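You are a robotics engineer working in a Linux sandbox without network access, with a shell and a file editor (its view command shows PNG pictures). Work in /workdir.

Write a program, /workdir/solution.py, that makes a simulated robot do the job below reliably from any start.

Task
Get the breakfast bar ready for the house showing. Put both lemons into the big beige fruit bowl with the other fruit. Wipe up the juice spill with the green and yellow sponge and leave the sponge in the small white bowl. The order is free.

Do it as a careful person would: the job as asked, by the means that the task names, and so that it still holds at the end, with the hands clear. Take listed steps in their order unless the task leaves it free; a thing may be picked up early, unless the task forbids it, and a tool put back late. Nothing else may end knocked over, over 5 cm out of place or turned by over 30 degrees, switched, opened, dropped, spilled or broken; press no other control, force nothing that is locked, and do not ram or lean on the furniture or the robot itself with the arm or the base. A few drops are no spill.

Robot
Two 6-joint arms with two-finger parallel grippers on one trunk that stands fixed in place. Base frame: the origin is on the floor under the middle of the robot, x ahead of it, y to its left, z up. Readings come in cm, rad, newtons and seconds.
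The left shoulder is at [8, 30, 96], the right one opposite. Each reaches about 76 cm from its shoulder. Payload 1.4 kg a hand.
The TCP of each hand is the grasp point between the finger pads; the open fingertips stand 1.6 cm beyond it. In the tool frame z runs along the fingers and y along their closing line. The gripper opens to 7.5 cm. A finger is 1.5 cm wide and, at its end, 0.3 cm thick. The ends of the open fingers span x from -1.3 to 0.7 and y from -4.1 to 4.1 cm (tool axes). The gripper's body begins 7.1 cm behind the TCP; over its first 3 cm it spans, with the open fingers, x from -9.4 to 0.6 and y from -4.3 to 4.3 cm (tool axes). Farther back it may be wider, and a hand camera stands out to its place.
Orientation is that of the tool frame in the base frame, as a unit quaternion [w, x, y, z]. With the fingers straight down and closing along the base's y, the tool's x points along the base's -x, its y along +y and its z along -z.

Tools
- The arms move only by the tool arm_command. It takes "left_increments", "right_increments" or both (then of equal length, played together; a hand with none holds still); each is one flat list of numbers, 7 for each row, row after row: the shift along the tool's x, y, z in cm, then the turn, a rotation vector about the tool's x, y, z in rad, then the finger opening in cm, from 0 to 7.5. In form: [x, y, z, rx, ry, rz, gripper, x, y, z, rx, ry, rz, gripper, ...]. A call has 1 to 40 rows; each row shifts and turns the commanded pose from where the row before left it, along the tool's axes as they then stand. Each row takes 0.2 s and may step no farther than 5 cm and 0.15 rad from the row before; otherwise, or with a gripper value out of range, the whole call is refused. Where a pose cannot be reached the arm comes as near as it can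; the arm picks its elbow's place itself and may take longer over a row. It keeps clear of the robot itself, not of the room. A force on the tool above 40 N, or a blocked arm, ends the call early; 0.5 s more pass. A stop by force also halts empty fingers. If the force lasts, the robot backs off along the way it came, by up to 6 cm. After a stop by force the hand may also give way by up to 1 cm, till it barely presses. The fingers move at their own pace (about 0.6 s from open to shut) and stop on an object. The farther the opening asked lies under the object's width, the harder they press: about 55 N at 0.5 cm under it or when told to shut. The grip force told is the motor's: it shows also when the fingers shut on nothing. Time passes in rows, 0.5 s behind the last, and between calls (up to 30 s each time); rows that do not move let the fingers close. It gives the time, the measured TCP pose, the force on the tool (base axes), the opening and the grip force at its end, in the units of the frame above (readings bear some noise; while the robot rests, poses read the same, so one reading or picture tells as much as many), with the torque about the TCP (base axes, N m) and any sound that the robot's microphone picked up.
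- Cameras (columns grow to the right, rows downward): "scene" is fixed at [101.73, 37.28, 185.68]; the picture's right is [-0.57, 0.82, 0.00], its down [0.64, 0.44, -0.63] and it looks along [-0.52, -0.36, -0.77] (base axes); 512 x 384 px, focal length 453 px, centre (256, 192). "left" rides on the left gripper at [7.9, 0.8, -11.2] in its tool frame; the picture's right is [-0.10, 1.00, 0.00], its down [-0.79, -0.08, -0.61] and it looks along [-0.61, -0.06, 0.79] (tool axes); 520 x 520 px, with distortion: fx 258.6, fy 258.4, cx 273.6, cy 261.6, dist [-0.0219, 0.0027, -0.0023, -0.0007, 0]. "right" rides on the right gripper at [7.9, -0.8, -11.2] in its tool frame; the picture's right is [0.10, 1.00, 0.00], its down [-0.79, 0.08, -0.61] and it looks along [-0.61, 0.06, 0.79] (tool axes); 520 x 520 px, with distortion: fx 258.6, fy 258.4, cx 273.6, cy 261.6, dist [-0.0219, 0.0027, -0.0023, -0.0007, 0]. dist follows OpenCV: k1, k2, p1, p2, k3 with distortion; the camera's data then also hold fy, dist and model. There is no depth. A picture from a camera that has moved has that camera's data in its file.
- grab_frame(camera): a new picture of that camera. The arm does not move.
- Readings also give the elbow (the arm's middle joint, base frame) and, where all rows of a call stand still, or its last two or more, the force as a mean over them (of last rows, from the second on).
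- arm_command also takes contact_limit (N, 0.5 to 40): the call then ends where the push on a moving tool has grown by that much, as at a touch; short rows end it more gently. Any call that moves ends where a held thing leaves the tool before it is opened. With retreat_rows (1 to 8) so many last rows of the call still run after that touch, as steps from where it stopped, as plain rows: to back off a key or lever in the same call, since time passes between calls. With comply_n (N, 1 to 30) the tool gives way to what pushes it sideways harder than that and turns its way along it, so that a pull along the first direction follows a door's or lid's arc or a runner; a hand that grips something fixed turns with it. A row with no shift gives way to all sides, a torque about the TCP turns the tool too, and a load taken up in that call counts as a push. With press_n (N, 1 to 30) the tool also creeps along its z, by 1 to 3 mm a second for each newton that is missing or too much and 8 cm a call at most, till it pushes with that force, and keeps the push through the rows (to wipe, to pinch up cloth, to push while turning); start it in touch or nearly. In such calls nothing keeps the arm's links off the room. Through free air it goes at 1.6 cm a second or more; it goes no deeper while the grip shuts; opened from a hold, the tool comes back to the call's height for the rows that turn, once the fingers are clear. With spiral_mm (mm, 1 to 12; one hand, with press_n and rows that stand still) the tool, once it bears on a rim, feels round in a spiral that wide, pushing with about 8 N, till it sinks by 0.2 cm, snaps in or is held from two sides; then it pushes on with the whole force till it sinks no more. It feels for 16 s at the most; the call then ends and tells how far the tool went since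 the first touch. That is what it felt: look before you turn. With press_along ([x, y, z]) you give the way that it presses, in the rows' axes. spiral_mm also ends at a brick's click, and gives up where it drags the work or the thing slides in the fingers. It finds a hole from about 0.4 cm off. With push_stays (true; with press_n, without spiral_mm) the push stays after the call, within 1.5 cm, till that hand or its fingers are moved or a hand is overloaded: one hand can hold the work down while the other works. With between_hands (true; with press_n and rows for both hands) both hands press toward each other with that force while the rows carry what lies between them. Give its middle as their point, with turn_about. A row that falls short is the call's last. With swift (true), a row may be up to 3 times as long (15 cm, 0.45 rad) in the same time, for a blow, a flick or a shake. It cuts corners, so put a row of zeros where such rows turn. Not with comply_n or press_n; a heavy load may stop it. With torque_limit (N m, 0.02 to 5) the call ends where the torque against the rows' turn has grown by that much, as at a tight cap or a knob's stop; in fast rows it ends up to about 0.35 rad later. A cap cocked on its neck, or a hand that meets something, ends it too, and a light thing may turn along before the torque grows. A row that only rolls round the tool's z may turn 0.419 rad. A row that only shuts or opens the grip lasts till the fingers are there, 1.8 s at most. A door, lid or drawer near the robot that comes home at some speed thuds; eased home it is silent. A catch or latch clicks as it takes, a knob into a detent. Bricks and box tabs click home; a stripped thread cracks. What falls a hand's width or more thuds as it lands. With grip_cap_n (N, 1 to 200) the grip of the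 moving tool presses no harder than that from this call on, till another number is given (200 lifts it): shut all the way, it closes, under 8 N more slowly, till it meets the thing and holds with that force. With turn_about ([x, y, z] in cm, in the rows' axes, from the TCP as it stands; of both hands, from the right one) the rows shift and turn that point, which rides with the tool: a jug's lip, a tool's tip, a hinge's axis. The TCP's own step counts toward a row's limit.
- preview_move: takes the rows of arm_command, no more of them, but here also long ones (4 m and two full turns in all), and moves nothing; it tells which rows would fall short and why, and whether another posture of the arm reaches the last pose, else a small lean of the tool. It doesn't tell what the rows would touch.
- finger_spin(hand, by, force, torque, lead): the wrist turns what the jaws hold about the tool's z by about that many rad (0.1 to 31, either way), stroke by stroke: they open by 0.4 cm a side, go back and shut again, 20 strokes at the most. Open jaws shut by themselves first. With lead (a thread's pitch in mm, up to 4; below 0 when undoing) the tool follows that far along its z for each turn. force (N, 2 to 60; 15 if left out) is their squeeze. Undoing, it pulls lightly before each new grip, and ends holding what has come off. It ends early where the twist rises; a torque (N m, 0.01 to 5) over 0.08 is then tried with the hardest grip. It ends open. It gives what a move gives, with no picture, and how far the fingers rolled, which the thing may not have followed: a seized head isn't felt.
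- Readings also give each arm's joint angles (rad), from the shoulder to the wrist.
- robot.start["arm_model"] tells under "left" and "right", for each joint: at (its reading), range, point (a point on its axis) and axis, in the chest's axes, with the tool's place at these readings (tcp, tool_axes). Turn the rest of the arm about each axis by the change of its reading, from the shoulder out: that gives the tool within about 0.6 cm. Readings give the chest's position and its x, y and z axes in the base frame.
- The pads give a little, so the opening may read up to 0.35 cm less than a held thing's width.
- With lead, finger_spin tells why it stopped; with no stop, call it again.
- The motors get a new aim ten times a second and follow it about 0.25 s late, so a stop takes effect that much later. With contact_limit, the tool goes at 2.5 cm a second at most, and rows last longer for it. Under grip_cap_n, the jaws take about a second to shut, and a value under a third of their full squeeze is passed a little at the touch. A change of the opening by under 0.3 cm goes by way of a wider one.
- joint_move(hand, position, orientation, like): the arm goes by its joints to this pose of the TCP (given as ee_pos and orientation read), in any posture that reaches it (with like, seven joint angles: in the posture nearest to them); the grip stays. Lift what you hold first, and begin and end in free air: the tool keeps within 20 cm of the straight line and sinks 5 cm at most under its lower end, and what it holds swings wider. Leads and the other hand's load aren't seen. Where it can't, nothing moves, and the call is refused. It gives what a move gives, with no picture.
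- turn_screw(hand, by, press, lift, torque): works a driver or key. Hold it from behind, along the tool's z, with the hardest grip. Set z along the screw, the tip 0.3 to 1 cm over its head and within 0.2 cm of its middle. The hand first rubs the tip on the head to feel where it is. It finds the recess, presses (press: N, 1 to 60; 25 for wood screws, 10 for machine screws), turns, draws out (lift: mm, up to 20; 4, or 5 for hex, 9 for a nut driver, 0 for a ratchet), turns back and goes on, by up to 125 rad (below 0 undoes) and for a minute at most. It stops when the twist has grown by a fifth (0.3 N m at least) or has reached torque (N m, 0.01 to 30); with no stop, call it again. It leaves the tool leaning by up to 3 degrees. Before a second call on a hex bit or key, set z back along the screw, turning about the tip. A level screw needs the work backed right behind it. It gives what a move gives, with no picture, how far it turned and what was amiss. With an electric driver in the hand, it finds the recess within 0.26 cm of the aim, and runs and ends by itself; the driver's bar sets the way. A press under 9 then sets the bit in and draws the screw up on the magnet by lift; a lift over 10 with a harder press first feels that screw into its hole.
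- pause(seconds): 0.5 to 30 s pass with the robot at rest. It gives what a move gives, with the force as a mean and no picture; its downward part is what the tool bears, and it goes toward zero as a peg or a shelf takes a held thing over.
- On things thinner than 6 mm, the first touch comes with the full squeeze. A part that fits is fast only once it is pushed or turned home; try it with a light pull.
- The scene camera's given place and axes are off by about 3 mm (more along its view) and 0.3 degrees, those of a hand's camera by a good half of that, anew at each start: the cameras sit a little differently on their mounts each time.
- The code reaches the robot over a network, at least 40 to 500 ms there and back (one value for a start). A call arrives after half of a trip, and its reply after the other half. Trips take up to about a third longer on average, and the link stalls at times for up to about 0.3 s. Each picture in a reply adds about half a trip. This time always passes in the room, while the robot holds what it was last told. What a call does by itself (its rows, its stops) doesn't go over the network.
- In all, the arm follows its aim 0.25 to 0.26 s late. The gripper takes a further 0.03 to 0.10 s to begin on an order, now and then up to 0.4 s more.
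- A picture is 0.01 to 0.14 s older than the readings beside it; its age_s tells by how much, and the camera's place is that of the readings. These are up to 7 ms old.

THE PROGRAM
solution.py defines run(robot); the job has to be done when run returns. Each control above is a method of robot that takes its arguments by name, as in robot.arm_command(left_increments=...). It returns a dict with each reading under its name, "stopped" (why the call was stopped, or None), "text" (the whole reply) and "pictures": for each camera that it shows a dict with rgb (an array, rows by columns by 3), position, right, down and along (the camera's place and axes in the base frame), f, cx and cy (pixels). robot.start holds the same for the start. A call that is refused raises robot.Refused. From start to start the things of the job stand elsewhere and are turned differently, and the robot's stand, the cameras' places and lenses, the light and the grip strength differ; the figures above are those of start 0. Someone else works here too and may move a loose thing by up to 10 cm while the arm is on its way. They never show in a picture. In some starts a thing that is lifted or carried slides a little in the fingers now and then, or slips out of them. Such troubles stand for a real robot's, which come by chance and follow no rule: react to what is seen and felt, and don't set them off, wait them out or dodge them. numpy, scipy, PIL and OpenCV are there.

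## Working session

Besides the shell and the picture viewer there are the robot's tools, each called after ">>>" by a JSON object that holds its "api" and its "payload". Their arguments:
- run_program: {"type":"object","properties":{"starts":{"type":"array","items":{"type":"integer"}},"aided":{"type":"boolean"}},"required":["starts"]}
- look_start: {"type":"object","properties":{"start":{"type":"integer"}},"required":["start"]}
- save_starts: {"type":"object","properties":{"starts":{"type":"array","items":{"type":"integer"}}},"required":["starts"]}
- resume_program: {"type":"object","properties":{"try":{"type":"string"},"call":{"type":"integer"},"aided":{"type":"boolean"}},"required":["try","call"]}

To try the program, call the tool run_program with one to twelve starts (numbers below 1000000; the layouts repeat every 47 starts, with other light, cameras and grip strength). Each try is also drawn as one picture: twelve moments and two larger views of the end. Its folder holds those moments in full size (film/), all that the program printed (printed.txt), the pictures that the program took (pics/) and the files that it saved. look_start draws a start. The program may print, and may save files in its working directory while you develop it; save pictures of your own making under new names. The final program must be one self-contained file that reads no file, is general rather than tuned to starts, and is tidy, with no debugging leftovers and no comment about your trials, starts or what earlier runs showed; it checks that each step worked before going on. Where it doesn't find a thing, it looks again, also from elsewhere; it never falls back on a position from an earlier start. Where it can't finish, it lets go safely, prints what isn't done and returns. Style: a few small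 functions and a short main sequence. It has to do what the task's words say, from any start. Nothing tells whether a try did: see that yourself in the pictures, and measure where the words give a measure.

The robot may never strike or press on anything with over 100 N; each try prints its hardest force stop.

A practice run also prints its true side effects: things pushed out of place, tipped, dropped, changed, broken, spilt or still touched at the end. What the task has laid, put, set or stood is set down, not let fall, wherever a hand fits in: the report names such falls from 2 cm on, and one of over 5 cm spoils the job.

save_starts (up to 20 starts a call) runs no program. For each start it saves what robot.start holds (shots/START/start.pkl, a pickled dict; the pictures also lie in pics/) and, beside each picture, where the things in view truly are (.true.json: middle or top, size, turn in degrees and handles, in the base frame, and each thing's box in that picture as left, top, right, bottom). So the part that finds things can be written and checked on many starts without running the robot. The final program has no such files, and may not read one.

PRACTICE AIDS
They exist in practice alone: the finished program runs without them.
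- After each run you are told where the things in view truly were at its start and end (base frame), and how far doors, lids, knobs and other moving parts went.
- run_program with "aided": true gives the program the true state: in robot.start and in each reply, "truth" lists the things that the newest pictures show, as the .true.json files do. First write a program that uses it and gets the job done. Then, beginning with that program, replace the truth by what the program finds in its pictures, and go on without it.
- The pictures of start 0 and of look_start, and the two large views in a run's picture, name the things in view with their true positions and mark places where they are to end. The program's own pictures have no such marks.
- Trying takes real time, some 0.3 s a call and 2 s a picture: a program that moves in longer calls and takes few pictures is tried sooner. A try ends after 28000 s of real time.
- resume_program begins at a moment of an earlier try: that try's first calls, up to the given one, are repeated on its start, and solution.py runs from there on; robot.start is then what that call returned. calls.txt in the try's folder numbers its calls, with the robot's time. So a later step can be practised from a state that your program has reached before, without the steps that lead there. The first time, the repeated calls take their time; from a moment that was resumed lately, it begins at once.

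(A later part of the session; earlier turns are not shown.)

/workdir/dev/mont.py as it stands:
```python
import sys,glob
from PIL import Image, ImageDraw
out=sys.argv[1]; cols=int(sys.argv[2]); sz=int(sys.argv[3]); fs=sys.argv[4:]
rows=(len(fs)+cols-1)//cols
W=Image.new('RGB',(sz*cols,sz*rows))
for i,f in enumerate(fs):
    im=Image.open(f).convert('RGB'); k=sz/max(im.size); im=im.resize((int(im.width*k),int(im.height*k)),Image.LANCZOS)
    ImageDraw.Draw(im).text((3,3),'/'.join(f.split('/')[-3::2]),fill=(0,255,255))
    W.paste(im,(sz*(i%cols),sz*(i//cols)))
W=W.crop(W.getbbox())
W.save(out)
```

```bash
cd /workdir; ls runs; cat runs/004_start3/printed.txt | cut -c1-200
```

```text
002_start0
003_start1
003_start14
004_start10
004_start13
004_start2
004_start3
    dish fruit bowl [72.4  0.2 92.5] 0.87
#1 l n=6 t=4.3 [24.73, 31.4, 87.79] F[0.2, 0.1, -0.8] o=7.49 g=0.1  left hand out of reach, approached as far as the arm can: row 1 (row 1: the arm would meet the robot's body; short by 2.7 cm and 0.0
Traceback (most recent call last):
  File "solution.py", line 640, in run
    try: _run(r)
         ~~~~^^^
  File "solution.py", line 588, in run
    for a in bar.arms: rise(a)
                       ~~~~^^^
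  File "solution.py", line 581, in rise
    arm.follow([arm.solve(pose([-2, 0, 0]) @ goal)[0]])
    ~~~~~~~~~~^^^^^^^^^^^^^^^^^^^^^^^^^^^^^^^^^^^^^^^^^
  File "solution.py", line 625, in follow
    _follow(self, path, *a, **k)
    ~~~~~~~^^^^^^^^^^^^^^^^^^^^^
  File "solution.py", line 335, in follow
    self.send(rows[first:first + 40])
    ~~~~~~~~~^^^^^^^^^^^^^^^^^^^^^^^^
  File "solution.py", line 321, in send
    raise Trouble(reply["stopped"] or "a pose was out of reach")
<run_path>.Trouble: a pose was out of reach




                                                                                                                                                                                                        
```

```bash
cd /workdir; for s in 2 10 13; do cat runs/004_start$s/printed.txt | grep -v "grab_fr\|^#.*g=0...$\|^ *$"| cut -c1-170; done; python dev/mont.py pics/b.png 6 266 $(for s in 2 10 13; do ls runs/004_start$s/pics/*t.png | sed -n 3,11p; done)
```

```text
    dish fruit bowl [67.   6.8 92.5] 0.77
    q [ 0.76  0.11  1.48  1.16 -0.04 -0.12] lag [-0.19  0.95  0.17 -0.67  0.3  -0.19] true [ 31.24  53.57 103.94]
    q [-0.   -0.34  1.87  1.22  0.01 -0.  ] lag [-0.29  0.45  0.75 -0.77  0.57  0.16] true [ 28.69 -29.97 104.03]
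    q [ 0.43  0.75  0.58  1.27 -0.34  1.76] lag [ 0.15  0.08 -1.16  0.66  0.4  -0.55] true [ 59.3   44.07 108.91]
    calib 144 px 0.44 jump [-0.34  0.65 -0.09] [ 0.18 -0.05 -0.04 -0.47  1.68 -0.46] [-0.35 -0.01 -0.   -0.    0.   -0.  ]
    q [0.02 0.34 1.29 0.78 0.46 1.92] lag [ 0.05  1.01 -0.85  0.53 -0.39 -0.38] true [ 58.45  35.38 108.55]
    calib 62 px 0.5 jump [ 0.03 -0.23  0.03] [ 0.04  1.35 -0.35 -1.69  1.51 -0.26] [-1.08 -0.07  0.68  0.01 -0.   -0.03]
    q [ 0.38 -0.03  1.56  1.22 -0.11  1.61] lag [-0.05  0.39 -0.29 -0.44  0.03  0.16] true [ 40.12  37.79 107.85]
    calib 88 px 0.76 jump [-0.02 -0.15 -0.09] [ 0.23  1.22 -0.4  -1.64  1.58 -0.59] [-1.02 -0.33  0.5   0.01 -0.   -0.02]
    dish plate [61.2 36.8 92.5] 0.87
    ball lemon [55.5 39.5 96.1] 0.58
    ball lemon [65.  37.5 95.4] 0.57
    fit lemon [55.49 39.36 96.31] [ 0.95 -0.06 -0.32] 351 [0.06 0.09 0.13] [-0.   -0.07  0.21 -0.05  1.09 -0.03]
    fit lemon [64.6  37.36 96.07] [0.74 0.67 0.04] 358 [0.07 0.11 0.17] [-0.17  0.13  0.67  0.08 -0.12 -0.13]
    q [-0.18  0.28  1.08  0.8   0.02  1.91] lag [ 0.38 -0.46  0.71  0.14 -0.38 -0.37] true [ 57.28  16.62 120.74]
    no match [ 47.67   9.96 128.24]
    q [-0.47  0.63  0.72  0.82  0.45  1.87] lag [ 0.42 -1.79  2.65 -1.54 -0.77 -0.12] true [ 61.95   5.61 115.88]
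    no match [ 52.53  -3.25 120.8 ]
    dish fruit bowl [67.2  6.8 92.5] 0.68
    ball fruit [ 60.     9.2  100.09] 0.51
    ball fruit [73.6 11.6 99.6] 0.48
    ball fruit [ 60.4   -0.4  100.76] 0.47
    ball fruit [68.8 -1.6 99.4] 0.41
    ball fruit [ 63.6   15.6  101.06] 0.4
    ball fruit [72.    4.8  97.35] 0.33
    ball fruit [64.4  4.  96.9] 0.23
    ball fruit [66.8 10.8 97.6] 0.22
    q [ 0.31  0.65  0.68  1.22 -0.11  1.88] lag [-0.3   0.88 -2.73  1.    0.49 -0.31] true [ 59.6   41.65 109.79]
    calib 136 px 1.09 jump [ 0.06 -0.05  0.1 ] [ 0.03  1.21 -0.05 -1.88  1.64 -0.4 ] [-1.03 -0.23  0.76  0.    0.02 -0.01]
    q [-0.21  0.57  0.67  1.34  0.18 -1.71] lag [-0.18 -0.19  0.29  0.28 -0.26  0.57] true [ 56.72 -33.17 112.9 ]
    calib 179 px 0.41 jump [-0.5   1.24  0.33] [ 0.15 -0.21 -0.14 -1.41 -1.02  4.76] [-0.63  1.38  0.05  0.   -0.   -0.  ]
    q [ 0.33  0.46  0.84  1.16 -0.52 -1.46] lag [-0.07  0.52 -0.1  -0.02  0.39 -0.33] true [ 54.85 -16.46 113.54]
    calib 105 px 0.54 jump [0.02 0.14 0.02] [ 0.02 -0.15 -0.03 -1.61 -1.2   5.03] [-0.7   1.66  0.13  0.01  0.   -0.  ]
    q [-0.03  0.44  1.14  0.85  0.52  1.23] lag [ 0.19 -0.04 -0.17  0.32 -0.66 -0.41] true [ 58.64 -25.51 107.38]
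    calib 122 px 0.54 jump [ 0.08 -0.12  0.  ] [ 0.02 -0.07 -0.32 -1.37 -1.23  5.05] [-0.63  1.55  0.08  0.13 -0.01 -0.02]
    dish small bowl [ 48.8 -37.2  92.5] 1.0
    fit sponge [ 47.02 -18.74  93.98] [-0.97  0.23 -0.  ] 271 [0.05 0.08 0.15] [-0.4   0.34 -0.22  0.41  0.03  0.04]
    spill 547 [ 67.01 -19.03  92.5 ] [ 63.5 -23.4  92.5] [ 70.7 -14.4  92.5]
    dish fruit bowl [56.2 20.6 92.5] 0.76
    q [ 0.32  0.52  0.78  1.4  -0.13 -1.82] lag [ 0.27 -0.2  -0.04 -0.08  0.05  0.66] true [ 51.47  47.25 109.24]
    calib 50 px 0.71 jump [-0.79 -1.25 -0.8 ] [-0.14  0.13  0.14  3.91 -0.49  0.02] [ 0.55 -0.53  0.11 -0.    0.   -0.  ]
    q [ 0.24  0.1   1.28  1.12  0.14 -1.  ] lag [ 0.32  0.71 -0.7   0.63 -0.72 -0.4 ] true [ 42.4   44.32 111.82]
    calib 142 px 0.68 jump [-0.06 -0.07 -0.15] [ 0.22  0.14  0.43  3.57 -0.86 -0.26] [ 0.46 -0.77  0.09  0.02 -0.04 -0.02]
    q [0.43 0.46 0.86 1.16 0.44 1.45] lag [-0.29 -0.04 -0.45  0.35 -0.36  0.04] true [ 49.78  52.57 110.69]
    calib 127 px 0.83 jump [ 0.06 -0.27 -0.07] [ 0.59  1.04 -2.    5.44 -1.02 -0.74] [ 0.74 -1.24 -0.28  0.31  0.08 -0.08]
    dish plate [50.2 50.2 92.5] 0.71
    ball lemon [54.  51.  96.1] 0.53
    ball lemon [44.5 53.  96.1] 0.51
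    fit lemon [53.73 50.86 96.12] [0.76 0.65 0.07] 336 [0.08 0.12 0.18] [-0.13  0.07  0.02 -0.1  -0.25 -0.15]
    fit lemon [44.58 52.81 96.36] [ 0.94 -0.07 -0.32] 454 [0.06 0.11 0.23] [ 0.04 -0.1   0.26  0.01  1.09 -0.03]
    q [0.03 0.41 0.76 1.25 0.09 1.83] lag [ 0.26 -0.63  0.39 -0.49  0.21 -0.2 ] true [ 55.03  27.71 116.24]
    calib 45 px 0.69 jump [-0.11  0.57 -0.55] [ 0.91 -0.29 -5.15  9.85 -1.   -1.  ] [ 2.44 -0.85 -2.59  0.14  0.   -0.48]
    q [ 0.53  0.46  0.91  1.13 -0.92  1.36] lag [-0.14 -0.06 -0.94  0.8   0.33  0.41] true [ 52.48  37.44 117.69]
    no match [ 42.13  36.88 127.45]
    dish fruit bowl [56.4 20.6 92.5] 0.64
    ball fruit [62.   25.4  99.98] 0.52
    ball fruit [ 48.   12.6 103.9] 0.44
    ball fruit [ 52.4   29.4  101.92] 0.43
    ball fruit [ 48.4  23.  100.6] 0.4
    ball fruit [ 57.6   12.6  100.34] 0.36
    ball fruit [60.   18.2  98.31] 0.33
    ball fruit [52.8  17.4  97.86] 0.32
    ball fruit [ 55.6   8.2 104.7] 0.32
    ball fruit [ 48.8    9.   109.04] 0.31
    ball fruit [56.  24.2 97.6] 0.22
    q [ 0.83  0.43  1.1   1.03 -0.38  1.69] lag [-0.29  0.52 -0.55  0.39 -0.24 -0.13] true [ 47.21  57.36 108.38]
    calib 161 px 0.81 jump [-0.08  0.2  -0.77] [ 0.04 -0.64  0.23  4.98 -0.33 -0.37] [ 1.64 -0.62 -1.22  0.01  0.17 -1.02]
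    q [ 0.77  0.44  0.82  1.35 -0.38  1.71] lag [-0.22 -0.65  0.76 -0.22 -0.24 -0.33] true [ 46.11  -5.24 114.76]
    calib 187 px 0.45 jump [-0.45 -0.42 -0.1 ] [ 0.    0.08  0.08  0.65 -1.17  2.1 ] [-0.52 -0.14 -0.11 -0.    0.    0.  ]
    q [0.26 0.27 1.14 1.37 0.29 1.95] lag [ 0.21  0.29  0.19 -0.09 -0.36 -0.18] true [ 46.19 -18.86 108.79]
    calib 170 px 0.55 jump [0.02 0.09 0.11] [-0.06 -0.13 -0.19  1.2  -0.99  2.12] [-0.3   0.   -0.22 -0.01  0.   -0.  ]
    q [0.69 0.16 1.2  1.34 0.13 0.55] lag [-0.25  0.66 -0.2   0.15  0.41  0.52] true [ 33.33  -7.9  109.32]
    calib 128 px 0.69 jump [-0.06 -0.19 -0.11] [ 0.2  -0.4  -0.3   1.6  -1.11  1.89] [-0.11 -0.16 -0.49 -0.02 -0.14 -0.02]
    dish small bowl [ 53.2 -30.4  92.5] 1.07
    fit sponge [44.58 -7.66 94.12] [0.95 0.32 0.03] 385 [0.09 0.14 0.3 ] [ 0.17  0.04  1.19 -1.5  -2.98 -0.  ]
    spill 555 [56.05 -5.39 92.5 ] [52.4 -9.9 92.5] [59.6 -0.6 92.5]
    dish fruit bowl [57.   1.4 92.5] 0.78
    q [-0.22  0.49  0.87  1.4   0.12 -1.51] lag [ 0.19 -0.12 -0.38  0.8  -0.02  0.52] true [ 51.81  26.28 108.44]
    calib 106 px 0.66 jump [-0.03  0.56 -0.35] [-0.01  0.05  0.05  0.86 -1.72  0.09] [0.34 0.98 0.01 0.   0.   0.  ]
    q [-0.16  0.24  1.21  1.43 -0.11 -0.97] lag [-0.32  0.86 -0.5  -0.17  0.17 -0.23] true [ 41.42  26.37 106.06]
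    calib 71 px 1.01 jump [-0.02 -0.26 -0.05] [ 0.89  0.01 -0.1   0.91 -1.55 -1.04] [ 0.16  0.08 -0.14 -0.01 -0.01  0.  ]
    q [0.01 0.36 1.   1.19 0.25 1.05] lag [-0.18 -0.19 -0.02  0.61 -0.34 -0.3 ] true [ 51.55  31.27 110.19]
    calib 56 px 0.77 jump [-0.08 -0.18 -0.09] [ 1.14 -0.88 -0.84  2.53 -2.04 -1.21] [ 0.8  -0.13 -1.01  0.14  0.05 -0.03]
    dish plate [51.  31.4 92.5] 0.93
    ball lemon [54.  32.  96.1] 0.55
    ball lemon [45.5 34.  96.1] 0.54
    fit lemon [54.39 32.11 95.92] [0.73 0.68 0.1 ] 427 [0.07 0.1  0.16] [ 0.15 -0.13 -0.18  0.01 -0.33 -0.12]
    fit lemon [45.21 34.06 96.26] [-0.96  0.04  0.27] 449 [0.06 0.1  0.17] [ 0.09  0.12  0.16  0.08 -1.14  0.53]
    q [-0.23  0.53  0.82  1.   -0.17  1.8 ] lag [ 0.1  -0.23 -0.32  0.81  0.47 -0.45] true [ 57.79  11.25 114.19]
    calib 31 px 1.52 jump [ 0.08 -0.32 -0.14] [ 0.24 -1.55 -2.39  5.21 -0.8  -0.47] [ 1.8  -0.16 -1.94  0.    0.06 -0.1 ]
    q [-0.58  0.57  0.69  1.26  0.25  1.86] lag [ 0.23 -0.68  0.52 -0.27 -0.4  -0.38] true [ 50.44   1.74 111.52]
    no match [ 41.48  -4.51 120.07]
    dish fruit bowl [57.6  1.2 92.5] 0.63
    ball fruit [ 48.8   -4.8  102.53] 0.51
    ball fruit [ 49.2    4.4  101.24] 0.5
    ball fruit [ 53.2  10.4 101.9] 0.46
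    ball fruit [62.8   6.4  99.95] 0.42
    ball fruit [58.4  -6.   99.87] 0.3
    ball fruit [53.6  -1.2  98.48] 0.29
    ball fruit [60.8 -0.  98.3] 0.28
    ball fruit [56.8   6.4  97.41] 0.24
    q [ 0.39  0.48  0.87  1.36 -0.1   1.52] lag [-0.19 -0.37 -0.59 -0.47  0.26  0.25] true [ 51.09  41.12 108.92]
    calib 50 px 1.2 jump [ 0.03  0.83 -0.44] [ 0.64  0.24 -0.48  1.47 -1.1  -0.75] [ 0.5  -0.13 -0.6   0.1   0.01 -0.59]
    q [ 0.38  0.26  1.07  1.3  -0.38  1.68] lag [-0.23 -0.2  -0.32  0.39  0.47 -0.49] true [ 48.84 -23.75 114.78]
    calib 147 px 0.4 jump [ 0.02  0.19 -0.08] [-0.17  0.1   0.06  0.32 -1.22 -1.46] [ 0.15  0.71 -0.06 -0.   -0.    0.  ]
    q [-0.11  0.27  1.23  1.08  0.5   1.37] lag [ 0.15 -0.57 -0.29  0.26 -0.25  0.2 ] true [ 51.34 -30.71 107.74]
    calib 103 px 0.57 jump [0.14 0.34 0.05] [ 0.36 -0.65 -0.17  1.58 -1.4  -2.  ] [ 0.88  0.61 -0.43 -0.    0.01  0.01]
    q [0.01 0.08 1.2  1.46 0.44 0.66] lag [-0.27  0.33  0.22 -0.33  0.38  0.47] true [ 37.91 -24.68 111.72]
    calib 82 px 0.88 jump [ 0.   -0.48 -0.09] [ 0.91 -0.7   0.37  1.09 -1.84 -2.42] [ 0.85 -0.07 -0.31 -0.42 -0.03 -0.  ]
    dish small bowl [ 59.  -41.2  92.5] 1.02
    fit sponge [ 41.29 -23.98  94.03] [-1.   -0.01 -0.  ] 436 [0.08 0.15 0.31] [-0.24  0.09  0.28 -0.39  0.13  0.01]
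    spill 600 [ 56.75 -24.58  92.5 ] [ 53.  -30.6  92.5] [ 60.2 -19.8  92.5]
```

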